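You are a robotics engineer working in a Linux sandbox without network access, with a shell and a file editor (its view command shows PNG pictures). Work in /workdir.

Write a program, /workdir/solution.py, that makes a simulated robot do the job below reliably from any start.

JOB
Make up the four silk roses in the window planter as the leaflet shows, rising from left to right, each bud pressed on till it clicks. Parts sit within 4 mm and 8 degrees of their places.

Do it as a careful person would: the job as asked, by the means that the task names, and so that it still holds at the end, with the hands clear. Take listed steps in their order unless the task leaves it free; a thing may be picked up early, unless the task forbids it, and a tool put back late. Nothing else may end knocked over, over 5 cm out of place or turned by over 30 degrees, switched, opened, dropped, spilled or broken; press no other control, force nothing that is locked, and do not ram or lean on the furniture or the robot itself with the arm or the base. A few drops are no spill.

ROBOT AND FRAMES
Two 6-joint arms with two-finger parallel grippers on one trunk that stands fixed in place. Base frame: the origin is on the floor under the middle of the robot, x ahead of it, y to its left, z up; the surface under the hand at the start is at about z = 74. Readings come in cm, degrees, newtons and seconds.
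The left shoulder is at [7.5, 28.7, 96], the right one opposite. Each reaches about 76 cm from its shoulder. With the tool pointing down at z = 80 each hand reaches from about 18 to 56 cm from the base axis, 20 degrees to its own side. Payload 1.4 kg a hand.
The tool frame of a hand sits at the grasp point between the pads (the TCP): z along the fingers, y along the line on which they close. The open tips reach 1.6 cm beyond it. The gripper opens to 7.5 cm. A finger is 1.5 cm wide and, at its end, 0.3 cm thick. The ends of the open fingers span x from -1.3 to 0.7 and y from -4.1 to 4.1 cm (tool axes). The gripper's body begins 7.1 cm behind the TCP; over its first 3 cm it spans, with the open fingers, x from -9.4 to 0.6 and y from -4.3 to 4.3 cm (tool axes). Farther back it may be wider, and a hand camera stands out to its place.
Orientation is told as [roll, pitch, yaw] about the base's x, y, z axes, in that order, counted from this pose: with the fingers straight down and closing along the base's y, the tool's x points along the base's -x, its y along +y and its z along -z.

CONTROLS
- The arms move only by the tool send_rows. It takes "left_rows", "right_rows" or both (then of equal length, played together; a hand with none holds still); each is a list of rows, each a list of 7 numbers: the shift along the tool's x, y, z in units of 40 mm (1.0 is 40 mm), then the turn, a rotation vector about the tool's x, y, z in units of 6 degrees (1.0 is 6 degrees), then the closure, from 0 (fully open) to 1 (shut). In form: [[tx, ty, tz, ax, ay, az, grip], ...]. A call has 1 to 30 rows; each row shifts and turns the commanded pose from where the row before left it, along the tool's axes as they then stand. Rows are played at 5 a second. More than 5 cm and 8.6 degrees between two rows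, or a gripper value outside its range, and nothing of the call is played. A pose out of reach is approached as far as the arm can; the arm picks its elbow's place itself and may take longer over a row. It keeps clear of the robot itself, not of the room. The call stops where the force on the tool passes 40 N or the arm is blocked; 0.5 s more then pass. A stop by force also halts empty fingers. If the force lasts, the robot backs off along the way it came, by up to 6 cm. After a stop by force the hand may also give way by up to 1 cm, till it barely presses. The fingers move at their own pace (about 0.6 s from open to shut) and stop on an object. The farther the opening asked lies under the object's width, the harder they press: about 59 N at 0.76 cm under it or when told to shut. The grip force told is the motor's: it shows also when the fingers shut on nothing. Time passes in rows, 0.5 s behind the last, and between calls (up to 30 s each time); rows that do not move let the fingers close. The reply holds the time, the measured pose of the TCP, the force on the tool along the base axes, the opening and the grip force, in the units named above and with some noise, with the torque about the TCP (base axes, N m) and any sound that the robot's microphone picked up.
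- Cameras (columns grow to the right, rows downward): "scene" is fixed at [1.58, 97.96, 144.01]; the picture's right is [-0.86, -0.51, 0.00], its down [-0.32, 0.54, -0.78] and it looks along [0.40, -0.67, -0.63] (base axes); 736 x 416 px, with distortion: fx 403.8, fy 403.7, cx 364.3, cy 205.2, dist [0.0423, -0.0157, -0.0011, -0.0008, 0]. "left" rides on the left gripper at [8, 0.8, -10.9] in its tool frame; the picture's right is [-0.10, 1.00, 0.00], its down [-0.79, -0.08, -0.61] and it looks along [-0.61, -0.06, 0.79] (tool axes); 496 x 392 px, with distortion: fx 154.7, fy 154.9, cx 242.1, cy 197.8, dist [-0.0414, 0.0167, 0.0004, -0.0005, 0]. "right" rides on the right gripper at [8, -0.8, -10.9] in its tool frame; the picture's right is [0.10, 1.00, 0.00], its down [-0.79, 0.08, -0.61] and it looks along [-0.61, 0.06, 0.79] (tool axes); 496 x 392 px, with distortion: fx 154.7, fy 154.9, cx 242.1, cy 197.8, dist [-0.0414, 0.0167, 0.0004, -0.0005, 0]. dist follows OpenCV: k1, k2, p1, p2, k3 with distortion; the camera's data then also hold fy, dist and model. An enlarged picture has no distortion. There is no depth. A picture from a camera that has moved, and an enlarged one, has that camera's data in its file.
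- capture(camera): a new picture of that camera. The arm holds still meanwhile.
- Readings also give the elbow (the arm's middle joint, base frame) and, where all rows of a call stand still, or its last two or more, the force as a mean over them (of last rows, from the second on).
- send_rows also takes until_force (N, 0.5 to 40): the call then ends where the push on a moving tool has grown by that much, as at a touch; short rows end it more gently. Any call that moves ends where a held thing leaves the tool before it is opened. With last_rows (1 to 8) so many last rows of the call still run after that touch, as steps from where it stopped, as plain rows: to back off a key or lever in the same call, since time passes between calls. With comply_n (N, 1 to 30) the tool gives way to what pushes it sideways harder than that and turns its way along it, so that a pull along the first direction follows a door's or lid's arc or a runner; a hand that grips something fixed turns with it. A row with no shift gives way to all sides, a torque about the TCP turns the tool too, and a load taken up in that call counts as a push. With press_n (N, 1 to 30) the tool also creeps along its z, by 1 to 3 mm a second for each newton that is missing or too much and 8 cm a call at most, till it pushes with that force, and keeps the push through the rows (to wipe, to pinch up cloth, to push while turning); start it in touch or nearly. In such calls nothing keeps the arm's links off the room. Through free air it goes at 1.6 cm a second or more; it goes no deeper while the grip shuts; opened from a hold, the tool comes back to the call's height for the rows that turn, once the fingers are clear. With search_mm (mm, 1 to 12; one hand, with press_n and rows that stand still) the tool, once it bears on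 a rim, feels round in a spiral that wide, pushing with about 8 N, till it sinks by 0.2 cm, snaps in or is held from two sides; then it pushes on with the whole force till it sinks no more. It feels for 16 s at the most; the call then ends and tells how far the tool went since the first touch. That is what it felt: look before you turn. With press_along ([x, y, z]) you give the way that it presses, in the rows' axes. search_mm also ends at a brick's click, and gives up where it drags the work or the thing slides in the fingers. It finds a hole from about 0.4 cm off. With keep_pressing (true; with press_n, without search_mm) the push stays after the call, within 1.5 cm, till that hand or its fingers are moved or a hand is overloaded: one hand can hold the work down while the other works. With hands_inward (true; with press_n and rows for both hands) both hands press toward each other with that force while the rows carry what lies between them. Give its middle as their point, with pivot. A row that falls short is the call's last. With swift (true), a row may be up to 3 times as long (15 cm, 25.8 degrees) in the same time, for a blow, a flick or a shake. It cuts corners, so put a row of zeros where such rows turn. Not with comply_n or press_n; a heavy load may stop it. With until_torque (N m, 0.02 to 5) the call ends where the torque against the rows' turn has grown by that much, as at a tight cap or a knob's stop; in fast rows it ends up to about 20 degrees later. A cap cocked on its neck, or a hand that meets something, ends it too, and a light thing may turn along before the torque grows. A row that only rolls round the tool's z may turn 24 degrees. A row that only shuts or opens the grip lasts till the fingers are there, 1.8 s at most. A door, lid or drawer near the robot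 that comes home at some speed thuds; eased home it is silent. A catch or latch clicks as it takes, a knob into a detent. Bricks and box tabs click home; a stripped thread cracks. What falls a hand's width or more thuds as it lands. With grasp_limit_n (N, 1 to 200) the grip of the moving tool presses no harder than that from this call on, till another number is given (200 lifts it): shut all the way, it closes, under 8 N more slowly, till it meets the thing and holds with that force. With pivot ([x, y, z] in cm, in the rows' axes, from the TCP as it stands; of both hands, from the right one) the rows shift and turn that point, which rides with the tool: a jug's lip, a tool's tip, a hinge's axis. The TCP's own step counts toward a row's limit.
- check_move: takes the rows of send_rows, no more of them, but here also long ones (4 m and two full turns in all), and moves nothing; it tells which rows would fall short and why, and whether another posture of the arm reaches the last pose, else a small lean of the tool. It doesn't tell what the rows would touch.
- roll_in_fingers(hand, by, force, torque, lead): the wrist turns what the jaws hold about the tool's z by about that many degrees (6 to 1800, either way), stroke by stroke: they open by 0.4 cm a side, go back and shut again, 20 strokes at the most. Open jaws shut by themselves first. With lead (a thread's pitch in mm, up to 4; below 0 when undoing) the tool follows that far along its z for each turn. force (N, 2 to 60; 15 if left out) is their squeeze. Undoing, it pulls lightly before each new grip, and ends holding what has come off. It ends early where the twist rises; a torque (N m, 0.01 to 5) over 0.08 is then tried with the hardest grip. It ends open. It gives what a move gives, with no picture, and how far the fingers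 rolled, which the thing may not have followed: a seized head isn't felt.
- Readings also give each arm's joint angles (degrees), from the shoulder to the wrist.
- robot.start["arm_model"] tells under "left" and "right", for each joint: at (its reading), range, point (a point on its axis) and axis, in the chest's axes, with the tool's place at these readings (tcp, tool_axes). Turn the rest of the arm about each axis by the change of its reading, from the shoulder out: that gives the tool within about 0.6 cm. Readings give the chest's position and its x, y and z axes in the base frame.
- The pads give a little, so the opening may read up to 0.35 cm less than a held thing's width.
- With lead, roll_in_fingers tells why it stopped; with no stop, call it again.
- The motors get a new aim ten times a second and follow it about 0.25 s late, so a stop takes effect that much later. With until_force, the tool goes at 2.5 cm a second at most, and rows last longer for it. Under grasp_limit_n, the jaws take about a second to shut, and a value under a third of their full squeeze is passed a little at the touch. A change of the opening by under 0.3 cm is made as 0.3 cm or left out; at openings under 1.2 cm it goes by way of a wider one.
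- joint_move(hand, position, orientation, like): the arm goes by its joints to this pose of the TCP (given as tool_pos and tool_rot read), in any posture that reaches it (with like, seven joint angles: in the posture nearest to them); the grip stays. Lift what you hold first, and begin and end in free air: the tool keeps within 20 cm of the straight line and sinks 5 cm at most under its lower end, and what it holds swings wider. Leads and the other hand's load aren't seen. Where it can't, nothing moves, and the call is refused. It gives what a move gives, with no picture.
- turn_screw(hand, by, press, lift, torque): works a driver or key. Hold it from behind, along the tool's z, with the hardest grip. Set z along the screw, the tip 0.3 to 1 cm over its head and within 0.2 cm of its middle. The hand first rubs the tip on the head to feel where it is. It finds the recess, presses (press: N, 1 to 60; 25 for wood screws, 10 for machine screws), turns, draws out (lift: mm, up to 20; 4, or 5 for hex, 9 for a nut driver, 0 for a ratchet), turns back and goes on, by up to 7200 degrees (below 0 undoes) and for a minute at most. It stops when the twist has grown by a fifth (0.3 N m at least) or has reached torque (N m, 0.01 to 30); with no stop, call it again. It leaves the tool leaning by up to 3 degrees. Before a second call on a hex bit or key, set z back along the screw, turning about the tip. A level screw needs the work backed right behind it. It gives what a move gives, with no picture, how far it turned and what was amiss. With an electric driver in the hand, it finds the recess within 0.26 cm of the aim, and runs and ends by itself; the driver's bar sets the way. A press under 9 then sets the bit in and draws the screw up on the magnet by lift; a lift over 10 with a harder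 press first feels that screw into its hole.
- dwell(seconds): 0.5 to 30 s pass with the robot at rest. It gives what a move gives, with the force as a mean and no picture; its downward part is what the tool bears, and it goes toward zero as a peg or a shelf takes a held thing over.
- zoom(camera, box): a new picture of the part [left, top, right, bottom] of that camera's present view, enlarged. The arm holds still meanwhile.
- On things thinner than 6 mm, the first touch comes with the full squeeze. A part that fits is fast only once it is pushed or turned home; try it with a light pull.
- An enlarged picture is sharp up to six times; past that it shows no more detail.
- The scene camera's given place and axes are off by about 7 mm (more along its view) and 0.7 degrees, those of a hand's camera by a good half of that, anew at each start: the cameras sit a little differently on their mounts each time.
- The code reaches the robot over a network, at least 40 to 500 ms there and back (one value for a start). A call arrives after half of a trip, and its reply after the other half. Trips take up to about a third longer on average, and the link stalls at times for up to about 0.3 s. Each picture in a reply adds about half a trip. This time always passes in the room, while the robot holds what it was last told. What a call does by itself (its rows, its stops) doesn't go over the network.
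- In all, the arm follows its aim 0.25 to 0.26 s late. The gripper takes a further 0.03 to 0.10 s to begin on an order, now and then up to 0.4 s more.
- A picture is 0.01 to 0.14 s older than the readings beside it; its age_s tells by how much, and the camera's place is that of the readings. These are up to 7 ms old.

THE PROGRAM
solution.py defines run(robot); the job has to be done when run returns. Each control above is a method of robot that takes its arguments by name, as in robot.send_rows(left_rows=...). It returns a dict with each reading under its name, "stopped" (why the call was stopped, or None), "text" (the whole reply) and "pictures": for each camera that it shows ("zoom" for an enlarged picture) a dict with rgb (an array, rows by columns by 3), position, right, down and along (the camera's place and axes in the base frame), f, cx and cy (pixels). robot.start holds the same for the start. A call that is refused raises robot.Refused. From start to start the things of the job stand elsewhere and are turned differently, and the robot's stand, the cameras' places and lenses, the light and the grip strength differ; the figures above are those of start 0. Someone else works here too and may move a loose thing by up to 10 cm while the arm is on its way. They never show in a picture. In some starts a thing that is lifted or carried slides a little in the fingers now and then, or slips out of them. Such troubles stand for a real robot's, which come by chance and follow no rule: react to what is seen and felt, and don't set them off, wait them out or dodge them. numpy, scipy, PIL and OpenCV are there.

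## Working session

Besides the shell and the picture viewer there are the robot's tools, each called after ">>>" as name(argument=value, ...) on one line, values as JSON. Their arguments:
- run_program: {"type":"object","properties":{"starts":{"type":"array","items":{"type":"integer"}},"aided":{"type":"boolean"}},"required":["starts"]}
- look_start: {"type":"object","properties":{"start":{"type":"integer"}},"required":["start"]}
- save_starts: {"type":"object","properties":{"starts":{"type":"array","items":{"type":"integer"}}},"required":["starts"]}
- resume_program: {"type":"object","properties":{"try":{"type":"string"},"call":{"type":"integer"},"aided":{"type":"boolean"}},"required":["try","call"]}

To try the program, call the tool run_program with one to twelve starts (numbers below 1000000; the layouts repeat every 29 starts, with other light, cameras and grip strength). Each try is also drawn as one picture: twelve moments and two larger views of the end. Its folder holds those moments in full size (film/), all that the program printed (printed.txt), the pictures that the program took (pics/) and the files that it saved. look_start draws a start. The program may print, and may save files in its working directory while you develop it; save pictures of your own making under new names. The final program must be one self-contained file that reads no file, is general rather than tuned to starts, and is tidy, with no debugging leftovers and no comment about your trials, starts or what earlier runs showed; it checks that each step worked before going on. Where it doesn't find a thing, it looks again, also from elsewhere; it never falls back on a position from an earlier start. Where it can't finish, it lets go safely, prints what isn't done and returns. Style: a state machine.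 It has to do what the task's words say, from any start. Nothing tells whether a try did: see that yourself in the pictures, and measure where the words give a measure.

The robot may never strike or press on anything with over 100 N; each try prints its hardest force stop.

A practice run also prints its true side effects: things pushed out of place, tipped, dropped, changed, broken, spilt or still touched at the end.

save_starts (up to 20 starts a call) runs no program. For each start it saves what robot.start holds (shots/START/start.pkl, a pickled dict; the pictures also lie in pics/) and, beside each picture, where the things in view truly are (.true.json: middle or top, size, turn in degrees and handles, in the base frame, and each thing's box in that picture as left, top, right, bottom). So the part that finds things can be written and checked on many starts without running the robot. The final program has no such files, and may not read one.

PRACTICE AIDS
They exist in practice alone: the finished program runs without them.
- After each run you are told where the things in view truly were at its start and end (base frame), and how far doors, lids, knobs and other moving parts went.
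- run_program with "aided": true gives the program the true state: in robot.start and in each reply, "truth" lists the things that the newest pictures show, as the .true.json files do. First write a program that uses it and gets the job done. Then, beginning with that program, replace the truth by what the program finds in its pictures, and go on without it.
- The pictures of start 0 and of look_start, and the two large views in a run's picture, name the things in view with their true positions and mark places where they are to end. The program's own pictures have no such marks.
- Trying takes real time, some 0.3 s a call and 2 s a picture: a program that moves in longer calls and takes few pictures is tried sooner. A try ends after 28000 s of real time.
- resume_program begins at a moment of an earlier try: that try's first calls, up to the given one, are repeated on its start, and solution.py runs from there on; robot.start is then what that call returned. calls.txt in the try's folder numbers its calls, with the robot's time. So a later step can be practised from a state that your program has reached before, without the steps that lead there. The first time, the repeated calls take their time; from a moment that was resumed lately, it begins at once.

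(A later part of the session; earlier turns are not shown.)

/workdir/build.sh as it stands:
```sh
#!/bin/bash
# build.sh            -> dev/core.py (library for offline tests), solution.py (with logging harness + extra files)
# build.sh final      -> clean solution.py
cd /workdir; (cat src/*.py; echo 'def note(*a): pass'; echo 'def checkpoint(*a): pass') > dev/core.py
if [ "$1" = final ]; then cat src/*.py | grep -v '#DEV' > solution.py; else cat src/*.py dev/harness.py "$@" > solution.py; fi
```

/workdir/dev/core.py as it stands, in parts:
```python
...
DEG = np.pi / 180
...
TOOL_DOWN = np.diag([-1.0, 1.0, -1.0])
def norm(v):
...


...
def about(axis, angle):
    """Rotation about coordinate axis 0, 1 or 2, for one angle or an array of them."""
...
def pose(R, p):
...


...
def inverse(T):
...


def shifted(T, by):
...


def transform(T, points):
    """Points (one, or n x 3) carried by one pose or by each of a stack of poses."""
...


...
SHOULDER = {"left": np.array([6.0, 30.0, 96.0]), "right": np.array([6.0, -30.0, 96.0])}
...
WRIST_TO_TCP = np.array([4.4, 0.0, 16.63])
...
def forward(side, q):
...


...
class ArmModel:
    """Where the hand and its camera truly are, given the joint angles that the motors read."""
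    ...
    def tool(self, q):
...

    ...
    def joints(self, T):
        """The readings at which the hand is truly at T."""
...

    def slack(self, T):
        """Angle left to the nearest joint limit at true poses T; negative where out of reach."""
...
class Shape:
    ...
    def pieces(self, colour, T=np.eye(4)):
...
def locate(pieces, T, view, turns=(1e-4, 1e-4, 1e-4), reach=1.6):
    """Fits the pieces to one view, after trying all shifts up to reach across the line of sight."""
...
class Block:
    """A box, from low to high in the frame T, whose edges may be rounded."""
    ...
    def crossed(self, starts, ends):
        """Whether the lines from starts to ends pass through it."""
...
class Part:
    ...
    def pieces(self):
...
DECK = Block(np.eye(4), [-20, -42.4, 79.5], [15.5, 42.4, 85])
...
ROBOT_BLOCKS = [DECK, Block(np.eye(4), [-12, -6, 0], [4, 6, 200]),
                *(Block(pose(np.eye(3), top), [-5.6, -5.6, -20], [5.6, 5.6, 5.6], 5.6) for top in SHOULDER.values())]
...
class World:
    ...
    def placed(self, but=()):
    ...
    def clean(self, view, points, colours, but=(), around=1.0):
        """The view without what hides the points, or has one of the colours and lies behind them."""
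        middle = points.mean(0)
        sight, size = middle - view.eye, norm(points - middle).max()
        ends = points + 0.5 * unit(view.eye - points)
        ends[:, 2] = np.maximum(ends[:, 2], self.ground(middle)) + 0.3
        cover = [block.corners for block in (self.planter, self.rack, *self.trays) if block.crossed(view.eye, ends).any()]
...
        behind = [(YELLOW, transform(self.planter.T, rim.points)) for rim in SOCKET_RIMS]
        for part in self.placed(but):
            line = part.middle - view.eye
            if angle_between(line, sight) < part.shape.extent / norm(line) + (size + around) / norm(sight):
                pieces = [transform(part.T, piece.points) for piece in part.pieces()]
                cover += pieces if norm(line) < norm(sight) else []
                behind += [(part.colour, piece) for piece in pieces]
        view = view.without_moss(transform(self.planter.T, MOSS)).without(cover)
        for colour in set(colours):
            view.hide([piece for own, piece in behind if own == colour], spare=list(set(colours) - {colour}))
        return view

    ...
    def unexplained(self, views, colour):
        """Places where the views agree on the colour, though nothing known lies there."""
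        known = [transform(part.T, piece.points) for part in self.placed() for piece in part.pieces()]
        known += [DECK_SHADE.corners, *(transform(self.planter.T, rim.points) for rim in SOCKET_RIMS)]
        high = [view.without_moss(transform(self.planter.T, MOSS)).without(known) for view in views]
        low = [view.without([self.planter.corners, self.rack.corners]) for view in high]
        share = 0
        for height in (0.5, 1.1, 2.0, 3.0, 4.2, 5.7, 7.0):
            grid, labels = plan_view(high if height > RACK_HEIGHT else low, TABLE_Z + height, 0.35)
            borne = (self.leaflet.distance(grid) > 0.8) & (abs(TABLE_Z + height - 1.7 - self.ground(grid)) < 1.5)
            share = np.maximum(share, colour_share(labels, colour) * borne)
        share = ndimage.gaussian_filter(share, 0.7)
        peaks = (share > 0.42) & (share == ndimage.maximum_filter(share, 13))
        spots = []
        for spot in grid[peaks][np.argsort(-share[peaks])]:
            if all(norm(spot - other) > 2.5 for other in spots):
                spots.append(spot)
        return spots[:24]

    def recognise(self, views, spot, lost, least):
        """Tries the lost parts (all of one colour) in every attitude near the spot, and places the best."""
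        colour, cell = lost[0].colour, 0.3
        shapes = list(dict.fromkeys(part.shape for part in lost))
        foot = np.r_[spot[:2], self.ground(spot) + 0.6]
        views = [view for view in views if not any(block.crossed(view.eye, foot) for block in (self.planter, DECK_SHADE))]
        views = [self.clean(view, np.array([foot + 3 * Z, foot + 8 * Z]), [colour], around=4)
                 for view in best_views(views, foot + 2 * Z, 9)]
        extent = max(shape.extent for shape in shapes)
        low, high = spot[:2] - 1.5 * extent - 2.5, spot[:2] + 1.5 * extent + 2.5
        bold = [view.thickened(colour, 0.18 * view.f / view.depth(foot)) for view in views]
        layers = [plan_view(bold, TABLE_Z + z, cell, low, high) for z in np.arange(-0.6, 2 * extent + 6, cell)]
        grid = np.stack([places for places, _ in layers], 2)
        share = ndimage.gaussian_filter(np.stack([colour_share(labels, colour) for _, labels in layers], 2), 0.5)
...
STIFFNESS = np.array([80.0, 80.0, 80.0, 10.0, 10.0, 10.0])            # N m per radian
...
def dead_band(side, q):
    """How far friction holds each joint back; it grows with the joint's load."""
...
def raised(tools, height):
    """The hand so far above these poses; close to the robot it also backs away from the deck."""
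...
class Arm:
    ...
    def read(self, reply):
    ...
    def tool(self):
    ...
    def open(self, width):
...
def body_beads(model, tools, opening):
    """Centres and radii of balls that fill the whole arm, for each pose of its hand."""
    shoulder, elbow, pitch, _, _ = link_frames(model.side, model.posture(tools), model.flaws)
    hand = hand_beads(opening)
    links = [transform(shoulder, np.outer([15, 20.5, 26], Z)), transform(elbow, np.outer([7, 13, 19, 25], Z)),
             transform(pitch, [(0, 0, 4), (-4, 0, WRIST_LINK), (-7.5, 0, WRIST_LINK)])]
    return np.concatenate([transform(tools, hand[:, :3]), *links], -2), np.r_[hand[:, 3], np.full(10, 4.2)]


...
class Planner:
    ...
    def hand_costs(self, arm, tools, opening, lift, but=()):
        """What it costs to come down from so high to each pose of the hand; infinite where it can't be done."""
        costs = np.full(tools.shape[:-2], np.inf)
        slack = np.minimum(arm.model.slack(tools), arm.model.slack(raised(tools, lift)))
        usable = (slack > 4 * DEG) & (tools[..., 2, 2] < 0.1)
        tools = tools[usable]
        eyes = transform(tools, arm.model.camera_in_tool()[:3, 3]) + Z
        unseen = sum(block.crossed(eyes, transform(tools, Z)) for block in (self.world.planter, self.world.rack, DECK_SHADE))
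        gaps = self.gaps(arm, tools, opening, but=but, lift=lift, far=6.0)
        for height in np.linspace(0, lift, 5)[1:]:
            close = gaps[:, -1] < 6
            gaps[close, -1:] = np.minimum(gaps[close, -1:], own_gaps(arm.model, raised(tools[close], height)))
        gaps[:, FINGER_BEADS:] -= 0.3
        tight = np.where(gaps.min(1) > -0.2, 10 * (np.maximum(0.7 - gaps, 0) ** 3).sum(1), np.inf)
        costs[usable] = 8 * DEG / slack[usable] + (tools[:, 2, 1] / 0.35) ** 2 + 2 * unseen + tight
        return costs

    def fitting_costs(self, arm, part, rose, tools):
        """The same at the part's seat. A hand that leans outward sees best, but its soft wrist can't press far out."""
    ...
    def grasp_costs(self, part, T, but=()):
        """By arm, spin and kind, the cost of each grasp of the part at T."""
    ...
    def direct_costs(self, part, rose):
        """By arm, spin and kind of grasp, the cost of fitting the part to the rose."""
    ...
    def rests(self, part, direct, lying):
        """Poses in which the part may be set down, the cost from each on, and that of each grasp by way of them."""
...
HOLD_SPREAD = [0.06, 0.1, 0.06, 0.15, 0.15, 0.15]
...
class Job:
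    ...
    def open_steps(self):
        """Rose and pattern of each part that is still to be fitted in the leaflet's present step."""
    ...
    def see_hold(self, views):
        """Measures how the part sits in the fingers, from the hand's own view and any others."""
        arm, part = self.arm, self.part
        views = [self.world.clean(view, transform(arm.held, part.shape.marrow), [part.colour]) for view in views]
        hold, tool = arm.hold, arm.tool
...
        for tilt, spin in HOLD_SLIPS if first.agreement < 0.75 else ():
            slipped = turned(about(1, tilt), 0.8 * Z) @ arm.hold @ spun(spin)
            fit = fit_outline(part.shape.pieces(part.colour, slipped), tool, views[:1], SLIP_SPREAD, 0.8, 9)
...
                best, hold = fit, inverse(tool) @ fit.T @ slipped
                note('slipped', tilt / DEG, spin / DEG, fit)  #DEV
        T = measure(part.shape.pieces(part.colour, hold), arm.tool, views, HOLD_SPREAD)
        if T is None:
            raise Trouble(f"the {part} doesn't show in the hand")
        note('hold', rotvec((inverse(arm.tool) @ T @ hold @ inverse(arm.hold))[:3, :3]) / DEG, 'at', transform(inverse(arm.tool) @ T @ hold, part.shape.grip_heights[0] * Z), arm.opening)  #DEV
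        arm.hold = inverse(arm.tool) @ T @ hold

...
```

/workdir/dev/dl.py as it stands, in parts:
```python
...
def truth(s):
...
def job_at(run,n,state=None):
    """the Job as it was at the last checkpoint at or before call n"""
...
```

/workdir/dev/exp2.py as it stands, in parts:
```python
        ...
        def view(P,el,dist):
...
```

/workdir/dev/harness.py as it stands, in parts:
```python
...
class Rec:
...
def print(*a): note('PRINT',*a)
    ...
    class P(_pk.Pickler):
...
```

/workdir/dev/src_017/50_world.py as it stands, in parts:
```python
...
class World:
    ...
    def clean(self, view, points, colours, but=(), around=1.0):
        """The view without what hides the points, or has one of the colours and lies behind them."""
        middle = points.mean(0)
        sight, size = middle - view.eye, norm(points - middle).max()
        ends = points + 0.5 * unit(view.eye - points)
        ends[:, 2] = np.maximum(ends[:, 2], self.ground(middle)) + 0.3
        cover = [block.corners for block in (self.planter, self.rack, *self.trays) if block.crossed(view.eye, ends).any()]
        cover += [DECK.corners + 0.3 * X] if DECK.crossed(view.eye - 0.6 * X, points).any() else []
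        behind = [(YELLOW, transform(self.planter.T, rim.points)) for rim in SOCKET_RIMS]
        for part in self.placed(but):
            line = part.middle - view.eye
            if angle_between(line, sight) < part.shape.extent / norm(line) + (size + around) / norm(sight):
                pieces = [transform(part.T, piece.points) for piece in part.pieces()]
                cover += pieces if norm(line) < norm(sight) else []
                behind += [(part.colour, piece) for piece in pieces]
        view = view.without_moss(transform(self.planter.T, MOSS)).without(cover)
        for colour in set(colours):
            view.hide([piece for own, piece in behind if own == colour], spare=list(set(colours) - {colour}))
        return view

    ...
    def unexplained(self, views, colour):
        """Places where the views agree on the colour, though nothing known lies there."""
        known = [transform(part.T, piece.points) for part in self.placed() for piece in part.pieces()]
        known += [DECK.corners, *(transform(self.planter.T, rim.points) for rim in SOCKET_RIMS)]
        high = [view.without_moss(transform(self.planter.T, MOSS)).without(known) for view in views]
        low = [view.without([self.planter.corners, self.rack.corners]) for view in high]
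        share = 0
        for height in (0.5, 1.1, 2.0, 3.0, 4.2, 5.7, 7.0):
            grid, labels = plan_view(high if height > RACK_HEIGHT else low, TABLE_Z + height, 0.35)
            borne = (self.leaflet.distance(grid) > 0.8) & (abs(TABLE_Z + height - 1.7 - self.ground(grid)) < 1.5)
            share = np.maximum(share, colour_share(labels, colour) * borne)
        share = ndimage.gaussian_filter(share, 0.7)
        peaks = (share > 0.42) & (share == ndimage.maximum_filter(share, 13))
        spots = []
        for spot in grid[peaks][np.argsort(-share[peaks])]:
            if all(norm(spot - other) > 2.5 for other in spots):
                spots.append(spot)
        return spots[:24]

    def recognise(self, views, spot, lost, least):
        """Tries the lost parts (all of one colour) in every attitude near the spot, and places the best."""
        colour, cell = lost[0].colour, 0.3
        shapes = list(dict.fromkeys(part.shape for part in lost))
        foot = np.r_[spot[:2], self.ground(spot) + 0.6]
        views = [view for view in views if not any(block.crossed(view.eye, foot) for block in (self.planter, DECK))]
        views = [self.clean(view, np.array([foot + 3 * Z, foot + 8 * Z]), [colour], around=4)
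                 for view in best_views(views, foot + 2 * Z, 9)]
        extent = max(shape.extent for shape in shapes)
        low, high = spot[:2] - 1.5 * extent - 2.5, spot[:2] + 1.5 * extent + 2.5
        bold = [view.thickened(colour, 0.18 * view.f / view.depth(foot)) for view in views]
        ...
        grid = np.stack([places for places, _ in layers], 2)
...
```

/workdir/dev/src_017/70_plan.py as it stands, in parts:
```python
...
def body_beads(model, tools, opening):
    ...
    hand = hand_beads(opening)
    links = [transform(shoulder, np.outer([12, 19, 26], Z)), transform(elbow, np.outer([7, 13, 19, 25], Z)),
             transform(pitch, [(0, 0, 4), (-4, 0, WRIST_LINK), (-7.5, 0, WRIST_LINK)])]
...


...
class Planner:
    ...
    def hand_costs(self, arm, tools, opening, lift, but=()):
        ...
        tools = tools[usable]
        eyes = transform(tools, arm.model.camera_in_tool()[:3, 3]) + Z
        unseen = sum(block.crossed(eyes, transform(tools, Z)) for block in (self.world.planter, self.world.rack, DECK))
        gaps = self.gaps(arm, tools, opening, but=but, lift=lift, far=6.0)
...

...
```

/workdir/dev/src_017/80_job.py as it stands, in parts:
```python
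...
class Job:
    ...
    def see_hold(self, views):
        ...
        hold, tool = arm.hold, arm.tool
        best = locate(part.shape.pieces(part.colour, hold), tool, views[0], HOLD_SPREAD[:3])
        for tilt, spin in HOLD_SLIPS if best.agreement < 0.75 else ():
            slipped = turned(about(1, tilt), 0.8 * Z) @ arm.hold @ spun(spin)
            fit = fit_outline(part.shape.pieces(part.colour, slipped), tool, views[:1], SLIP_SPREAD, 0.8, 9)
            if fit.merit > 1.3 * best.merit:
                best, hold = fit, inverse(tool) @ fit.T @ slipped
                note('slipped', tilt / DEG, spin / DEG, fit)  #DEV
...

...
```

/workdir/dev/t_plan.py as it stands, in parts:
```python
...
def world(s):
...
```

```bash
cd /workdir && cp -r src /tmp/src_017 && cp -r src dev/src_017 && python - <<'E'
import sys;sys.path.insert(0,'dev');from ed import *
sub(80,"""            if fit.merit > 1.3 * best.merit:
""","""            if fit.merit > 1.3 * best.merit and (fit.agreement > 0.8 or first.agreement < 0.4):
""")
sub(80,"        best = locate(part.shape.pieces(part.colour, hold), tool, views[0], HOLD_SPREAD[:3])","        best = first = locate(part.shape.pieces(part.colour, hold), tool, views[0], HOLD_SPREAD[:3])")
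sub(80,"HOLD_SLIPS if best.agreement < 0.75","HOLD_SLIPS if first.agreement < 0.75")
sub(50,"""ROBOT_BLOCKS = [DECK,""","""DECK_SHADE = Block(np.eye(4), [-20, -43.6, 80], [16.7, 43.6, 86.2])  # all that it hides, with its trim
ROBOT_BLOCKS = [DECK,""")
sub(50,"        cover += [DECK.corners + 0.3 * X] if DECK.crossed(view.eye - 0.6 * X, points).any() else []","        cover += [DECK_SHADE.corners] if DECK_SHADE.crossed(view.eye, points).any() else []")
sub(50,"known += [DECK.corners,","known += [DECK_SHADE.corners,")
sub(50,"for block in (self.planter, DECK))]","for block in (self.planter, DECK_SHADE))]")
sub(70,"(self.world.planter, self.world.rack, DECK))","(self.world.planter, self.world.rack, DECK_SHADE))")
sub(70,"np.outer([12, 19, 26], Z)","np.outer([15, 20.5, 26], Z)")
E
./build.sh; python summ.py 017 | grep -E "start(8|39|22) "; grep -n "choose calyx" runs/017_start8/log.txt | head -30
```

```text
017_start8 clicks 0 411 thread: calyx is caught 3.4 cm above its seat | 443 pick: left arm was stopped: stopped in row 10 (left hand): held thing left tool | 500 choose: no hand can take calyx x14 | 697 Not fitted: calyx, yellow petal ring, pink petal ring, red petal ring, violet petal ring, yellow bud, pink bud | 697 END done 11 t 1664.20 cpu 327.19
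017_start22 clicks 0 437 check: calyx doesn't show on its seat x4 | 613 choose: no calyx is to be seen x10 | 1346 Not fitted: calyx, yellow petal ring, pink petal ring, red petal ring, violet petal ring, yellow bud, pink bud | 1346 END done 11 t 2166.30 cpu 162.80
017_start39 clicks 0 359 aim: calyx doesn't show in hand | 668 set_down: pink bud has not stayed as it was set down | 723 press: right arm was stopped: stopped in row 5 (right hand): arm was blocked x2 | 762 thread: pink bud is caught 1.1 cm above its seat | 880 press: right arm was stopped: stopped in row 3 (right hand): arm was blocked x3 | 962 press: right arm was stopped: stopped in row 4 (right hand): arm was blocked x3 | 1065 All four roses are made up. | 1065 END done 20 t 2216.30 cpu 185.20
451:choose calyx [49.65 28.46 74.89] tilt 0.00 left 1.77
496:choose calyx [33.34 16.88 74.82] tilt 0.00 left 2.92
575:choose calyx [22.76 49.36 74.64] tilt 0.00 left 3.09
604:choose calyx [20.55 38.21 76.06] tilt 0.00 left 5.39
648:choose calyx [17.64 51.77 74.73] tilt 178.82 left inf
661:choose calyx [17.66 51.78 74.68] tilt 177.39 left inf
674:choose calyx [17.6  51.73 74.59] tilt 178.27 left inf
687:choose calyx [17.64 51.79 74.76] tilt 176.50 left inf
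700:choose calyx [17.63 51.71 74.67] tilt 177.69 left inf
713:choose calyx [17.63 51.78 74.66] tilt 175.69 left inf
726:choose calyx [17.7  51.76 74.65] tilt 179.77 left inf
739:choose calyx [17.65 51.78 74.67] tilt 177.31 left inf
752:choose calyx [17.7  51.77 74.71] tilt 177.74 left inf
765:choose calyx [17.61 51.78 74.74] tilt 179.23 left inf
778:choose calyx [17.66 51.77 74.73] tilt 176.40 left inf
791:choose calyx [17.59 51.76 74.63] tilt 177.06 left inf
804:choose calyx [17.63 51.76 74.69] tilt 178.17 left inf
817:choose calyx [17.73 51.8  74.72] tilt 178.41 left inf
```

```bash
cd /workdir && sed -n 575,603p runs/017_start8/log.txt; sed -n 646,662p runs/017_start8/log.txt; cd dev; cat > t_8.py <<'E'
from dl import *
j=job_at('017_start8',500,'CHOOSE');W,P=j.world,j.planner
p=[p for p in W.placed() if p.shape.name=='calyx' and p.rose is None][0];print(p.middle,p.T[:3,2])
C=P.grasp_costs(p,p.T);print(C.min((1,2)))
print(j.open_steps())
rose=j.open_steps()[0][0]
D=P.direct_costs(p,rose);print(D.min((1,2)))
for s in range(2):
    print('here',C[s].min(0).reshape(2,40).round(0))
    print('direct',D[s].min(0).reshape(2,40).round(0))
for ly in (False,True):
    poses,onward,by=P.rests(p,D,ly);print(onward.min(),np.sort(onward[180:])[:5]);print(by[0].min(0).reshape(2,40).round(0))
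E
python t_8.py
```

```text
choose calyx [22.76 49.36 74.64] tilt 0.00 left 3.09
== PICK call 443 t 892 cpu 83 done 10
planter there <0.00 0.0/0.0 d0.15 #270>
confirm <0.95 11.5/11.6 d0.16 #271> [-0.26  0.06  0.12]
poise [ 0.11 -0.07  0.14]
confirm <0.95 11.1/11.2 d0.16 #272> [0.12 0.02 0.04]
confirm <0.93 10.9/11.2 d0.15 #273> [0.01 0.04 0.06]
at grasp [ 0.11 -0.01  0.08]
gripped 3.30 [0.11 0.14 0.02]
STOP time: 922.9
left_tool_pos: [22.65, 50.61, 82.83]
left_tool_rot: [-4.9, -28.4, 134.9]
left_ft_force: [1.5, -0.3, 0.4]
left_wrist_torque: [-0.04, 0.0, 0.01]
left_gripper_width: 0.0
left_finger_force: 28.3
left_joint angles: [-42.2, 5.3, 0.0, 136.1, 34.5, 118.5, 
PRINT pick: the left arm was stopped: stopped in row 10 (left hand): the held thing left the tool; the commanded pose is now the measured one
== RECOVER call 455 t 923 cpu 84 done 10
planter there <0.00 0.0/0.0 d0.15 #274>
planter there <0.00 0.0/0.0 d0.15 #275>
== SEARCH call 461 t 928 cpu 85 done 10
viewpoint left 7.03 [ 13.81 -13.15  15.4 ]
viewpoint left 7.23 [-6.43 12.67 20.32]
viewpoint left 7.38 [15.67  4.15 20.44]
viewpoint left 8.33 [-20.15  13.49  19.52]
best calyx <0.73 7.8/9.7 4.5/6.9 10.9/13.3 7.1/10.8 d0.03 #276> [17.64 51.77 74.73] -0.08
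found calyx [17.64 51.77 74.73] 178.82 <0.73 7.8/9.7 4.5/6.9 10.9/13.3 7.1/10.8 d0.03 #276>
== CHOOSE call 472 t 957 cpu 88 done 10
sits [-0.01 -0.01  0.03] [ 0.02  0.12 -0.06]
== CHOOSE call 500 t 1017 cpu 93 done 11
choose calyx [17.64 51.77 74.73] tilt 178.82 left inf
PRINT choose: no hand can take the calyx
== RECOVER call 500 t 1017 cpu 108 done 11
planter there <0.67 1.0/1.0 d0.13 #298>
planter there <0.53 1.7/2.8 d0.15 #299>
== SEARCH call 504 t 1034 cpu 108 done 11
viewpoint left 7.02 [-9.6  14.25 17.5 ]
viewpoint left 7.03 [16.81  5.01 17.41]
viewpoint left 7.48 [ 16.96 -11.63  18.34]
viewpoint left 8.46 [-17.43  10.4   15.9 ]
best calyx <0.77 9.2/11.2 11.7/15.2 7.9/11.5 9.2/11.3 d0.02 #300> [17.66 51.78 74.68] -0.16
found calyx [17.66 51.78 74.68] 177.39 <0.77 9.2/11.2 11.7/15.2 7.9/11.5 9.2/11.3 d0.02 #300>
== CHOOSE call 514 t 1059 cpu 111 done 11
choose calyx [17.66 51.78 74.68] tilt 177.39 left inf
PRINT choose: no hand can take the calyx
[17.64 51.77 74.73] [ 0.02  0.01 -1.  ]
[29.91   inf]
[(3, Part(shape=<core.Shape object at 0x7f8a19a6e7b0>, colour=1, T=array([[ 0.58,  0.81, -0.  , 40.64],
       [-0.81,  0.58,  0.  , 21.11],
       [ 0.  ,  0.  ,  1.  , 89.26],
       [ 0.  ,  0.  ,  0.  ,  1.  ]]), rose=2))]
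[0.19 0.35]
here [[inf inf inf inf inf inf inf inf inf inf inf inf inf inf inf inf inf inf inf inf inf inf inf inf inf inf inf inf inf inf inf inf inf inf inf inf inf inf inf inf]
 [30. 31. 34. inf inf inf inf inf inf inf inf inf inf inf inf inf inf inf inf inf inf inf inf inf inf inf inf inf inf inf inf inf inf inf inf inf inf inf inf 30.]]
direct [[inf inf inf inf inf inf inf inf inf inf inf  6.  4.  3.  1.  1.  0.  0.  1.  2.  3.  6. inf inf inf inf inf inf inf inf inf inf inf inf inf inf inf inf inf inf]
 [inf inf inf inf inf inf inf inf inf inf inf  6.  4.  3.  1.  1.  0.  0.  1.  2.  3.  6. inf inf inf inf inf inf inf inf inf inf inf inf inf inf inf inf inf inf]]
here [[inf inf inf inf inf inf inf inf inf inf inf inf inf inf inf inf inf inf inf inf inf inf inf inf inf inf inf inf inf inf inf inf inf inf inf inf inf inf inf inf]
 [inf inf inf inf inf inf inf inf inf inf inf inf inf inf inf inf inf inf inf inf inf inf inf inf inf inf inf inf inf inf inf inf inf inf inf inf inf inf inf inf]]
direct [[inf inf inf inf inf inf inf inf inf inf  9.  6.  4.  3.  1.  1.  0. inf inf inf inf inf inf inf inf inf inf inf inf inf inf inf inf inf inf inf inf inf inf inf]
 [inf inf inf inf inf inf inf inf inf inf  9.  6.  4.  3.  1.  1.  0. inf inf inf inf inf inf inf inf inf inf inf inf inf inf inf inf inf inf inf inf inf inf inf]]
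6.807380749472198 []
[[inf inf inf inf inf inf inf inf inf inf inf inf inf inf inf 10. 10. 10.  9.  8.  8.  8.  8.  8.  9. inf inf inf inf inf inf inf inf inf inf inf inf inf inf inf]
 [inf inf inf inf inf inf inf inf inf inf inf inf inf inf inf  9.  9.  9.  9. 10. 10. 10. 10. 10. 10. inf inf inf inf inf inf inf inf inf inf inf inf inf inf inf]]
6.807380749472198 [6.82 6.82 6.82 6.82 6.82]
[[inf inf inf 10.  7.  7.  7.  7.  7.  8. 11. 11. 11. inf inf 10. 10. 10.  9.  8.  8.  8.  8.  8.  9. 12.  8.  8.  8.  8.  9.  9. 11. 12. 13. inf inf inf inf inf]
 [inf inf inf 10. 10. 10. 10. 10. 10. 13. 14. 14. 14. inf inf  9.  9.  9.  9. 10. 10. 10. 10. 10. 10. 11. 10. 10. 10. 11. 11. 12. 14. 14. 15. inf inf inf inf inf]]
```

```bash
cd /workdir && grep -n -E "^(choose|carry|PRINT|SOUND|hold)" runs/017_start39/log.txt | awk -F: '$1>'$(grep -n "choose yellow bud" runs/017_start39/log.txt | head -1 | cut -d: -f1) | cut -c1-170 | grep -v "^[0-9]*:hold" ; cat resume.py; cat dev/t_plan2.py
```

```text
835:carry True [52.53 23.01 87.59] [0. 0. 1.] [ -8.82  19.69 102.41  18.41  -0.6   -0.85]
860:SOUND heard: snap
872:choose pink bud [ 31.97 -30.28  75.29] tilt 94.66 right 13.98
885:carry False [31.74  5.56 75.83] [ 0.81 -0.59  0.  ] [ 68.08  62.65  74.24  52.15  35.18 -74.38]
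892:PRINT set_down: the pink bud has not stayed as it was set down
904:choose pink bud [34.38  4.3  75.58] tilt 89.65 right 13.49
922:carry True [53.65 15.09 89.59] [0. 0. 1.] [42.48 47.96 66.07  5.34 -4.03 -4.71]
964:PRINT press: the right arm was stopped: stopped in row 5 (right hand): the arm was blocked; the commanded pose is now the measured one
969:carry True [53.65 15.09 89.59] [0. 0. 1.] [ 45.73  43.72  85.61 -23.25   9.63   1.21]
999:PRINT press: the right arm was stopped: stopped in row 5 (right hand): the arm was blocked; the commanded pose is now the measured one
1004:carry True [53.65 15.09 89.59] [0. 0. 1.] [ 45.44  43.42  85.44 -22.27   8.74   2.03]
1027:PRINT thread: the pink bud is caught 1.1 cm above its seat
1032:carry False [34.64 -5.56 75.56] [-0.81  0.59  0.  ] [ 58.53  37.8  110.11  30.33  13.72 -86.55]
1040:choose red bud [ 46.34 -11.32  75.82] tilt 0.00 left 3.22
1058:carry True [54.77  7.17 91.59] [0. 0. 1.] [-26.16  36.7   65.98  41.48  -4.68  -5.32]
1082:SOUND heard: snap
1094:choose violet bud [ 39.02 -22.67  77.06] tilt 0.00 right 8.79
1107:carry False [46.48  0.   74.  ] [0. 0. 1.] [ 32.96  40.89 106.33  -8.92 -13.2  -11.29]
1113:choose violet bud [46.81 -0.11 76.12] tilt 0.53 right 8.73
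1126:carry False [46.48  0.   74.  ] [0. 0. 1.] [ 33.07  40.9  106.56  -9.04 -13.82 -14.94]
1132:choose violet bud [46.8  -0.17 76.09] tilt 0.05 right 8.73
1146:carry True [55.9  -0.75 93.59] [0. 0. 1.] [30.15 40.23 59.65 36.36 -0.35 -0.25]
1179:PRINT press: the right arm was stopped: stopped in row 3 (right hand): the arm was blocked; the commanded pose is now the measured one
1184:carry True [55.9  -0.75 93.59] [0. 0. 1.] [30.11 38.01 64.27 32.14 -0.63 -0.59]
1217:PRINT press: the right arm was stopped: stopped in row 3 (right hand): the arm was blocked; the commanded pose is now the measured one
1222:carry True [55.9  -0.75 93.59] [0. 0. 1.] [30.09 38.83 62.48 33.81 -0.82 -0.86]
1255:SOUND heard: snap
1256:PRINT press: the right arm was stopped: stopped in row 3 (right hand): the arm was blocked; the commanded pose is now the measured one
1266:choose pink bud [33.32 -4.6  75.3 ] tilt 91.24 right 11.64
1281:carry True [53.65 15.09 89.59] [0. 0. 1.] [43.07 46.78 69.37  1.19 -0.18  2.12]
1312:PRINT press: the right arm was stopped: stopped in row 4 (right hand): the arm was blocked; the commanded pose is now the measured one
1317:carry True [53.65 15.09 89.59] [0. 0. 1.] [42.73 47.58 66.93  4.15 -1.24  2.23]
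1347:PRINT press: the right arm was stopped: stopped in row 4 (right hand): the arm was blocked; the commanded pose is now the measured one
1352:carry True [53.65 15.09 89.59] [0. 0. 1.] [42.69 47.3  67.93  2.88 -1.49  1.7 ]
1395:PRINT press: the right arm was stopped: stopped in row 4 (right hand): the arm was blocked; the commanded pose is now the measured one
1400:carry False [33.19 13.5  74.  ] [0. 0. 1.] [ 66.16  43.28 116.79 -35.52  30.25  23.38]
1409:choose pink bud [33.32 13.79 76.03] tilt 1.21 left 3.00
1424:carry True [53.65 15.09 89.59] [0. 0. 1.] [-17.48  25.16  89.4   27.17   0.62   1.62]
1449:SOUND heard: snap
1462:PRINT All four roses are made up.
"""resume.py RUN CALL [STATE] [extra code] -> builds solution.py resuming from that checkpoint"""
import sys,pickle,base64,subprocess
run,n=sys.argv[1],int(sys.argv[2]);f=open(f'/workdir/runs/{run}/states.pkl','rb');hit=None
while True:
    try: r=pickle.load(f)
    except EOFError: break
    if r[0]==n and (len(sys.argv)<4 or sys.argv[3] in('',r[1])) and not hit: hit=r
open('/tmp/resume_extra.py','w').write(f'RESUME=({n},{base64.b64encode(hit[2])!r})\n'+(sys.argv[4]+'\n' if len(sys.argv)>4 else ''))
subprocess.run(['/workdir/build.sh','/tmp/resume_extra.py']);print(hit[:2])
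from t_plan import *
import t_plan
_w=t_plan.world
def world(s):
    if s<12: return _w(s)
    run=[r for r in sorted(os.listdir('../runs')) if r.endswith(f'_start{s}') and r>'013'][0]
    f=open(f'../runs/{run}/states.pkl','rb');pickle.load(f);j=job_at(run,pickle.load(f)[0],'CHOOSE');return j.world,j.arms
if __name__=='__main__': exec(open('t_plan.py').read().split("if __name__=='__main__':")[1].replace('\n  ','\n'))
```

```bash
cd /workdir/dev && cat > t_39.py <<'E'
from dl import *
run='017_start39'
L=open(f'../runs/{run}/log.txt').read().split('\n')
for i in (1106,1125,1145):
    n=int(L[i-1].split()[3]);j=job_at(run,n,'CARRY');W,P,a=j.world,j.planner,j.arm;p=a.part
    seats=P.seats(p,j.rose);T=seats@inverse(a.hold);c=P.fitting_costs(a,p,j.rose,T);k=c.argmin()
    print(L[i][:30],n,'cost',c.min(),'lean',np.arctan2(-T[k,2,0],-T[k,2,2])/DEG,'slack',a.model.slack(T).max()/DEG,a.model.slack(raised(T,p.shape.hover)).max()/DEG,len(j.poor_views),j.setbacks)
for rose in range(4):
  D=P.direct_costs(p,rose)
  for s in range(2): print(rose,s,D[s].min(0).reshape(2,40)[0,9:23].round(1))
print(np.arange(-180,180,9)[9:23],W.planter.T,W.leaflet.T[:3,3])
E
python t_39.py; cat /tmp/blk.txt | head -70
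```

```text
carry False [46.48  0.   74.   832 cost inf lean 41.334829993196074 slack 22.711811737686432 2.211156524528045 0 [0 5 0 0]
carry False [46.48  0.   74.   849 cost inf lean 41.396695921458196 slack 23.2709663847411 3.341636670099713 0 [0 5 0 1]
carry True [55.9  -0.75 93.59] 867 cost 4.836729731621461 lean 42.45609767748843 slack 25.935420648399674 8.031159926398463 0 [0 5 0 2]
0 0 [ inf 18.8 16.4 14.5 13.8 13.3 10.9  5.4  5.6  4.9  inf  inf  9.4  inf]
0 1 [ inf 18.3 16.6 15.5  inf  inf  inf  inf  inf  inf  inf  inf  inf  inf]
1 0 [ inf 18.5 16.4 14.5 13.8 13.3 10.9  5.5  5.8  inf  inf  inf  inf  inf]
1 1 [ inf 18.3 16.4 14.7 14.  14.6  inf  inf  inf  inf  inf  inf  inf  inf]
2 0 [ inf 18.5 16.4 14.5 13.8 13.2 11.   5.7  inf  inf  inf  inf  inf  inf]
2 1 [ inf 18.4 16.4 14.8 13.9 13.4  inf  inf  inf  inf  inf  inf  inf  inf]
3 0 [ inf 18.4 16.4 14.5 13.8 13.3 12.1  inf  inf  inf  inf  inf  inf  inf]
3 1 [ inf 18.4 16.4 14.4 13.8 13.4 11.2  inf  inf  inf  inf  inf  inf  inf]
[-99 -90 -81 -72 -63 -54 -45 -36 -27 -18  -9   0   9  18] [[ 0.14  0.99  0.   54.21]
 [-0.99  0.14  0.   11.13]
 [ 0.   -0.    1.   74.09]
 [ 0.    0.    0.    1.  ]] [65.15 15.83 74.  ]
27 764 l ok  [ 0.1  5.4  3.9 11.5  2.   0.8] pos 10.1 ang 21.1 Fz 18.1 lever 10.2
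27 816 l ok  [ 0.3  5.1  4.3 11.5  1.1  0.9] pos 10.0 ang 21.0 Fz 18.1 lever 9.7
27 855 l ok  [ 0.1  4.5  4.1  8.5 -1.5  1. ] pos 8.5 ang 16.9 Fz 16.2 lever 10.5
27 893 l ok  [-0.2  5.   5.3 11.5  0.6  0.9] pos 10.6 ang 21.8 Fz 18.1 lever 10.4
28 815 l ok  [ 0.2  5.7  1.2  1.2 -0.5  0.9] pos 4.2 ang 8.1 Fz 17.9 lever 1.5
28 930 l ok  [0.4 5.4 2.9 7.5 4.4 1.2] pos 7.2 ang 16.8 Fz 17.1 lever 10.7
28 964 l ok  [ 0.3  6.   2.   7.3 -2.9  1.3] pos 6.4 ang 15.2 Fz 17.9 lever 6.6
28 998 l ok  [ 0.9  5.6  3.4 11.5  1.6  1.6] pos 9.1 ang 20.7 Fz 15.5 lever 10.6
3 819 l ok  [ 0.1  4.5  3.3  9.4  1.2 -0.4] pos 8.0 ang 17.2 Fz 17.7 lever 9.0
3 854 l ok  [-0.   4.6  3.5 11.5  3.8 -0.1] pos 9.1 ang 19.9 Fz 17.5 lever 12.6
3 887 l ok  [ 0.1  3.9  3.2 10.8 -1.9 -0.2] pos 8.3 ang 18.0 Fz 15.3 lever 12.6
3 944 l ok  [ 0.   5.3  4.  13.2 -0.2 -0.2] pos 10.4 ang 22.5 Fz 18.5 lever 12.4
34 591 l ok  [ 0.1  5.7  4.4 10.4  3.2  0.6] pos 10.6 ang 20.9 Fz 17.1 lever 11.2
34 626 l ok  [ 0.2  5.8  4.5 11.6 -1.1  0.7] pos 10.9 ang 21.8 Fz 18.8 lever 11.7
34 681 l ok  [ 0.8  5.5  5.2 11.   0.8  1.1] pos 10.9 ang 21.8 Fz 18.3 lever 11.8
34 715 l ok  [0.6 3.5 3.9 8.  1.3 1. ] pos 7.9 ang 15.6 Fz 13.1 lever 13.0
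36 669 l ok  [-0.7  4.5  3.6 12.6 -0.8  0.1] pos 10.0 ang 20.8 Fz 16.7 lever 11.2
36 706 l ok  [-0.8  4.9  3.6 12.2 -2.3  0.1] pos 9.8 ang 20.8 Fz 19.0 lever 12.2
36 741 l ok  [-0.6  5.2  3.5 13.5  0.9  0.2] pos 10.3 ang 22.2 Fz 17.2 lever 11.7
36 828 l ok  [-0.6  4.4  3.7 10.3  0.4  0.1] pos 8.9 ang 18.4 Fz 13.0 lever 11.7
38 751 l ok  [-0.2  5.1  0.7  1.1  3.4  0.8] pos 3.7 ang 7.7 Fz 17.0 lever 4.1
38 787 l ok  [ 0.   4.9  1.8 10.4 -4.   1.3] pos 7.2 ang 17.1 Fz 16.3 lever 11.0
38 862 l ok  [0.2 4.  2.2 9.6 0.8 0.8] pos 6.9 ang 15.7 Fz 15.4 lever 10.0
38 1036 l ok  [ 0.3  4.7  3.3 10.2  3.8  0.8] pos 8.1 ang 18.7 Fz 17.3 lever 9.8
39 648 l ok  [ 0.2  6.   4.4 12.2  0.1  0.9] pos 11.6 ang 22.6 Fz 19.0 lever 11.4
39 813 l ok  [-0.1  6.7  4.2 11.9  1.   0.8] pos 11.7 ang 22.8 Fz 17.8 lever 10.8
39 1057 l ok  [ 0.1 10.8  0.5 11.4  0.1  2.1] pos 11.7 ang 22.6 Fz 17.8 lever 11.5
41 671 l ok  [-0.3  5.   3.5  9.9  0.4  0.7] pos 8.8 ang 18.5 Fz 16.5 lever 8.9
41 707 l ok  [0.  5.1 3.5 8.  0.1 0.8] pos 7.8 ang 16.7 Fz 17.8 lever 7.6
41 741 l ok  [ 0.2  4.7  4.2 10.8 -0.6  0.8] pos 9.2 ang 19.7 Fz 17.8 lever 10.2
41 774 l ok  [0.1 4.7 4.3 9.8 3.1 0.7] pos 8.8 ang 19.2 Fz 17.8 lever 10.4
42 713 l ok  [ 0.3  5.9  3.2 11.4 -0.6  0.8] pos 10.1 ang 20.4 Fz 16.9 lever 10.2
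42 767 l ok  [ 0.2  5.8  3.2 10.9 -0.7  0.8] pos 9.6 ang 19.8 Fz 17.4 lever 9.8
42 799 l ok  [ 0.2  5.8  3.7 10.  -1.4  0.7] pos 9.5 ang 19.3 Fz 17.5 lever 9.9
42 833 l ok  [ 0.1  5.7  4.  10.7  0.3  0.6] pos 10.0 ang 20.4 Fz 15.9 lever 10.2
43 1014 l ok  [-0.5  5.9  4.2  7.6  1.6 -0. ] pos 9.1 ang 17.7 Fz 18.2 lever 8.0
43 1101 l ok  [-0.2  5.   4.9 11.   1.6  0. ] pos 10.3 ang 21.0 Fz 17.3 lever 11.3
43 1135 l ok  [-0.3  4.6  4.8 11.6  1.5  0.2] pos 9.9 ang 21.1 Fz 18.2 lever 11.8
43 1170 l ok  [-0.4  3.8  5.1 10.8 -0.   0.2] pos 9.1 ang 19.7 Fz 16.2 lever 11.3
11 609 l ok  [ 0.2  4.9  4.4  8.6 -1.1  0.8] pos 8.7 ang 17.7 Fz 15.6 lever 8.6
11 743 l ok  [0.2 4.1 4.2 8.1 0.9 0.8] pos 8.3 ang 16.4 Fz 14.5 lever 9.9
11 799 l ok  [0.3 5.1 5.8 9.4 1.1 0.8] pos 10.3 ang 20.3 Fz 16.5 lever 9.1
17 778 l ok  [1.3 5.2 3.2 8.8 1.5 2.3] pos 7.8 ang 17.3 Fz 19.3 lever 7.7
17 813 l ok  [ 1.4  4.3  3.  11.8  0.8  2.1] pos 8.6 ang 18.9 Fz 15.7 lever 11.9
17 1019 l ok  [0.1 3.6 2.1 1.5 3.8 0.3] pos 3.7 ang 8.0 Fz 15.1 lever 2.5
2 671 l ok  [0.1 3.5 4.2 7.  0.1 0.1] pos 7.1 ang 14.7 Fz 19.2 lever 6.6
2 703 l ok  [ 0.2  2.8  3.3  8.1 -2.   0. ] pos 6.7 ang 14.4 Fz 14.6 lever 10.5
2 737 l ok  [-0.   3.8  4.7 10.4 -1.2 -0.4] pos 9.0 ang 19.0 Fz 17.7 lever 10.5
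2 769 l ok  [-0.1  4.3  4.7 10.4 -1.3 -0.5] pos 9.2 ang 19.6 Fz 17.5 lever 10.5
23 766 l ok  [-1.8  4.7  3.3 11.2 -0.6 -1.2] pos 9.3 ang 19.2 Fz 16.8 lever 10.3
23 800 l ok  [-1.6  5.4  2.4 12.5  1.6 -1.1] pos 9.4 ang 20.3 Fz 17.2 lever 11.2
23 834 l ok  [-1.1  5.9  2.3 11.9  2.2 -0.9] pos 9.3 ang 20.1 Fz 17.0 lever 11.2
23 866 l ok  [-1.1  6.5  2.  12.1 -0.4 -0.6] pos 9.5 ang 20.6 Fz 17.5 lever 11.1
24 604 l ok  [-0.   6.7  3.8 13.2 -0.4  0.4] pos 12.0 ang 23.7 Fz 18.7 lever 12.4
24 639 l ok  [ 0.3  6.6  3.4 13.  -0.4  0.8] pos 11.2 ang 23.0 Fz 18.2 lever 11.5
24 673 l ok  [ 0.4  6.3  4.1 12.2  2.3  0.9] pos 11.0 ang 22.8 Fz 18.1 lever 11.0
24 726 l ok  [ 0.6  5.4  4.  10.7  0.9  1.1] pos 10.1 ang 20.0 Fz 16.1 lever 12.1
25 693 l ok  [-0.   4.8  4.3  9.4  0.9  0.2] pos 9.6 ang 18.5 Fz 16.3 lever 11.5
25 728 l ok  [ 0.1  6.3  4.9 10.9  1.1  0.2] pos 11.3 ang 22.1 Fz 18.9 lever 10.9
25 762 l ok  [0.  6.  3.7 9.7 1.1 0.3] pos 10.2 ang 19.4 Fz 16.5 lever 11.6
25 834 l ok  [-0.1  6.1  3.7 11.3 -0.4  0. ] pos 10.4 ang 21.2 Fz 18.7 lever 10.5
26 769 l ok  [0.1 4.2 4.2 9.3 3.1 0.2] pos 8.7 ang 18.0 Fz 17.3 lever 12.6
26 803 l ok  [ 0.1  5.5  5.1 12.4  1.   0.3] pos 11.1 ang 23.0 Fz 18.0 lever 12.3
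26 836 l ok  [ 0.   4.1  2.1 -1.7  3.2  0.5] pos 3.7 ang 5.6 Fz 13.4 lever 3.6
26 919 l ok  [0.4 4.1 4.4 9.6 2.4 0.7] pos 9.0 ang 18.3 Fz 16.4 lever 12.3
39 725 r BLK [ 0.3  4.   4.  13.3 -0.2  0.4] pos 13.1 ang 21.3 Fz 0.1 lever 22.9
39 745 r BLK [-0.1  4.6  2.9 12.8 -1.2 -0. ] pos 12.4 ang 20.3 Fz 0.1 lever 22.9
39 884 r BLK [ 0.   5.5  5.7 11.8 -0.3  0.7] pos 12.9 ang 23.0 Fz 0.7 lever 14.9
39 907 r BLK [-0.   6.6  3.9 13.  -0.3  0.3] pos 12.9 ang 23.5 Fz 1.6 lever 14.9
39 930 r BLK [ 0.1  6.4  4.6 13.1 -0.5  0.2] pos 13.3 ang 24.1 Fz 0.4 lever 15.1
```

```bash
cd /workdir/dev && tail -5 /tmp/blk.txt; cat > t_lev.py <<'E'
from dl import *
M={h:ArmModel(h) for h in SHOULDER}
for s in range(29):
    t=[t for t in truth(s) if 'planter' in t['name']][0];c=np.array(t['centre']);yaw=t['yaw']*DEG
    d=about(2,yaw)@X;d=d*-np.sign(d[1]);out=[]
    for r in range(4):
        p=c+d*(-12+8*r);p[2]=87.6+2*r+2.8;best=(99,)
        for h,m in M.items():
            az=np.arctan2(*(p-SHOULDER[h])[1::-1]);lean=np.arange(15,70)*DEG
            R=about(2,az)@about(1,-lean)@TOOL_DOWN;T=pose(R,p-R@np.array([-.25,0,.8]))
            ok=np.minimum(m.slack(T),m.slack(shifted(T,4.9*Z)))>5*DEG
            if ok.any():
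                k=ok.argmax();q=m.joints(T[k]);tips=transform(m.tool(q+np.r_[np.zeros((1,6)),1e-4*np.eye(6)]),np.array([-.25,0,.8]))
                give=(tips[1:]-tips[0])/1e-4@(-18*Z)/100/STIFFNESS;give+=np.sign(give)*dead_band(h,q)/2*(abs(give)>.01)
                best=min(best,(norm((forward(h,q+give)-forward(h,q))[:3,3]),h[0],lean[k]/DEG,norm(T[k,:2,:3]@(WRIST_TO_TCP+8.2*Z))))
        out.append('%4.1f %s lean %2.0f lever %4.1f'%best)
    print(s,c[:2],' | '.join(out))
E
python t_lev.py; cd ..; grep -n "== PRESS" runs/017_start39/log.txt;  sed -n 1170,1180p runs/017_start39/log.txt; grep -h -B1 "SOUND heard: snap" runs/01[67]*/log.txt | grep press | awk '{print $2}' | sort | uniq -c
```

```text
39 964 r BLK [-0.1  5.6  0.6 11.   0.6 -0.5] pos 10.6 ang 17.2 Fz 0.4 lever 20.0
39 984 r BLK [ 0.1  4.5  2.8 10.7 -0.4  0. ] pos 11.2 ang 18.0 Fz 1.2 lever 20.1
39 1011 r BLK [-0.1  4.3  2.4 11.9 -0.4  0.1] pos 11.0 ang 18.6 Fz 0.1 lever 20.2
11 665 r ok  [ 0.   6.4  4.1 10.4 -1.1  0.5] pos 10.8 ang 20.8 Fz 16.8 lever 9.3
17 945 r ok  [ 0.   4.2  4.6 10.5 -2.6  0.3] pos 10.7 ang 19.4 Fz 13.5 lever 17.2
0 [47.2 25.2]  6.5 l lean 15 lever  2.2 |  6.2 l lean 15 lever  2.2 |  6.2 l lean 15 lever  2.2 |  6.6 l lean 16 lever  2.6
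1 [46.  23.8]  6.3 l lean 15 lever  2.2 |  6.1 l lean 15 lever  2.2 |  6.0 l lean 15 lever  2.2 |  6.2 l lean 15 lever  2.2
2 [38.8 18.2]  5.0 l lean 15 lever  2.2 |  5.1 l lean 15 lever  2.2 |  5.4 l lean 15 lever  2.2 |  6.0 l lean 15 lever  2.2
3 [41.9 19.8]  5.6 l lean 15 lever  2.2 |  5.5 l lean 15 lever  2.2 |  5.7 l lean 15 lever  2.2 |  6.1 l lean 15 lever  2.2
4 [52.6 20.3]  7.3 l lean 15 lever  2.2 |  7.2 l lean 15 lever  2.2 |  8.1 l lean 20 lever  4.4 | 10.0 l lean 28 lever  7.8
5 [47.  15.5]  7.0 l lean 15 lever  2.2 |  6.6 l lean 15 lever  2.2 |  6.5 l lean 15 lever  2.2 |  6.8 l lean 17 lever  3.1
6 [45.9 25.4]  6.5 l lean 15 lever  2.2 |  6.1 l lean 15 lever  2.2 |  5.9 l lean 15 lever  2.2 |  6.0 l lean 15 lever  2.2
7 [47.4 23.1]  6.3 l lean 15 lever  2.2 |  6.2 l lean 15 lever  2.2 |  6.3 l lean 15 lever  2.2 |  7.1 l lean 18 lever  3.5
8 [41. 25.]  5.5 l lean 15 lever  2.2 |  5.3 l lean 15 lever  2.2 |  5.3 l lean 15 lever  2.2 |  5.6 l lean 15 lever  2.2
9 [40.1 25.5]  5.4 l lean 15 lever  2.2 |  5.2 l lean 15 lever  2.2 |  5.2 l lean 15 lever  2.2 |  5.5 l lean 15 lever  2.2
10 [54.4 11.2]  7.3 l lean 15 lever  2.2 |  8.7 l lean 21 lever  4.8 | 11.4 l lean 31 lever  9.0 | 14.6 r lean 42 lever 13.3
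11 [39.4  7.6]  5.5 l lean 15 lever  2.2 |  5.8 l lean 15 lever  2.2 |  6.3 l lean 15 lever  2.2 |  6.0 r lean 15 lever  2.2
12 [43.4 31.2]  6.1 l lean 15 lever  2.2 |  5.7 l lean 15 lever  2.2 |  5.5 l lean 15 lever  2.2 |  5.6 l lean 15 lever  2.2
13 [51.  23.1]  6.9 l lean 15 lever  2.2 |  6.8 l lean 15 lever  2.2 |  7.1 l lean 16 lever  2.6 |  8.8 l lean 24 lever  6.1
14 [42.8 30.3]  6.7 l lean 15 lever  2.2 |  5.8 l lean 15 lever  2.2 |  5.2 l lean 15 lever  2.2 |  4.8 l lean 15 lever  2.2
15 [46.8 19.5]  6.4 l lean 15 lever  2.2 |  6.3 l lean 15 lever  2.2 |  6.4 l lean 15 lever  2.2 |  7.1 l lean 18 lever  3.5
16 [41.1 20.2]  5.5 l lean 15 lever  2.2 |  5.4 l lean 15 lever  2.2 |  5.5 l lean 15 lever  2.2 |  5.9 l lean 15 lever  2.2
17 [38.9 22.3]  5.3 l lean 15 lever  2.2 |  5.1 l lean 15 lever  2.2 |  5.2 l lean 15 lever  2.2 |  5.5 l lean 15 lever  2.2
18 [48.1 18.2]  6.6 l lean 15 lever  2.2 |  6.5 l lean 15 lever  2.2 |  6.6 l lean 15 lever  2.2 |  8.2 l lean 22 lever  5.2
19 [45.9 19.1]  6.1 l lean 15 lever  2.2 |  6.1 l lean 15 lever  2.2 |  6.3 l lean 15 lever  2.2 |  7.2 l lean 18 lever  3.5
20 [40.2 28.5]  5.5 l lean 15 lever  2.2 |  5.2 l lean 15 lever  2.2 |  5.1 l lean 15 lever  2.2 |  5.3 l lean 15 lever  2.2
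21 [47.5  6.4]  6.7 l lean 15 lever  2.2 |  7.0 l lean 15 lever  2.2 |  8.9 l lean 23 lever  5.7 |  8.2 r lean 22 lever  5.2
22 [50.3 13.9]  6.8 l lean 15 lever  2.2 |  7.0 l lean 15 lever  2.2 |  8.3 l lean 21 lever  4.8 | 11.0 l lean 31 lever  9.0
23 [47.6 21.1]  6.3 l lean 15 lever  2.2 |  6.3 l lean 15 lever  2.2 |  6.5 l lean 15 lever  2.2 |  7.7 l lean 20 lever  4.4
24 [52.1 24.6]  7.4 l lean 15 lever  2.2 |  7.1 l lean 15 lever  2.2 |  7.3 l lean 17 lever  3.1 |  8.5 l lean 23 lever  5.7
25 [52.5 21.9]  6.6 l lean 15 lever  2.2 |  6.9 l lean 15 lever  2.2 |  8.4 l lean 21 lever  4.8 | 11.6 l lean 33 lever  9.8
26 [42.7 19.3]  5.7 l lean 15 lever  2.2 |  5.6 l lean 15 lever  2.2 |  5.8 l lean 15 lever  2.2 |  6.2 l lean 15 lever  2.2
27 [46.8 20.7]  6.3 l lean 15 lever  2.2 |  6.2 l lean 15 lever  2.2 |  6.3 l lean 15 lever  2.2 |  7.1 l lean 18 lever  3.5
28 [41.4 28.9]  5.7 l lean 15 lever  2.2 |  5.4 l lean 15 lever  2.2 |  5.3 l lean 15 lever  2.2 |  5.4 l lean 15 lever  2.2
855:== PRESS call 643 t 1270 cpu 98 done 16
953:== PRESS call 723 t 1467 cpu 136 done 17
989:== PRESS call 743 t 1512 cpu 140 done 17
1077:== PRESS call 808 t 1671 cpu 159 done 17
1167:== PRESS call 880 t 1808 cpu 167 done 18
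1205:== PRESS call 903 t 1858 cpu 168 done 18
1243:== PRESS call 926 t 1908 cpu 170 done 18
1302:== PRESS call 962 t 1990 cpu 174 done 19
1337:== PRESS call 982 t 2034 cpu 176 done 19
1385:== PRESS call 1009 t 2093 cpu 179 done 19
1444:== PRESS call 1052 t 2191 cpu 184 done 19
press 12 [-0.12 -0.25 -0.74] [ 0.   0.1 12. ] 3.05
STOP time: 1813.4
left_tool_pos: [53.4, 7.46, 107.02]
left_tool_rot: [2.7, -71.8, -64.5]
left_ft_force: [0.0, 0.8, 1.5]
left_wrist_torque: [0.01, -0.02, 0.0]
left_gripper_width: 7.46
left_finger_force: 0.0
left_joint angles: [13.7, 17.3, 0.0, 90.0, 8.8, 45.1, -20.0
PRINT press: the right arm was stopped: stopped in row 3 (right hand): the arm was blocked; the commanded pose is now the measured one
== RECOVER call 884 t 1813 cpu 167 done 18
     36 12
     26 15
      5 9
```

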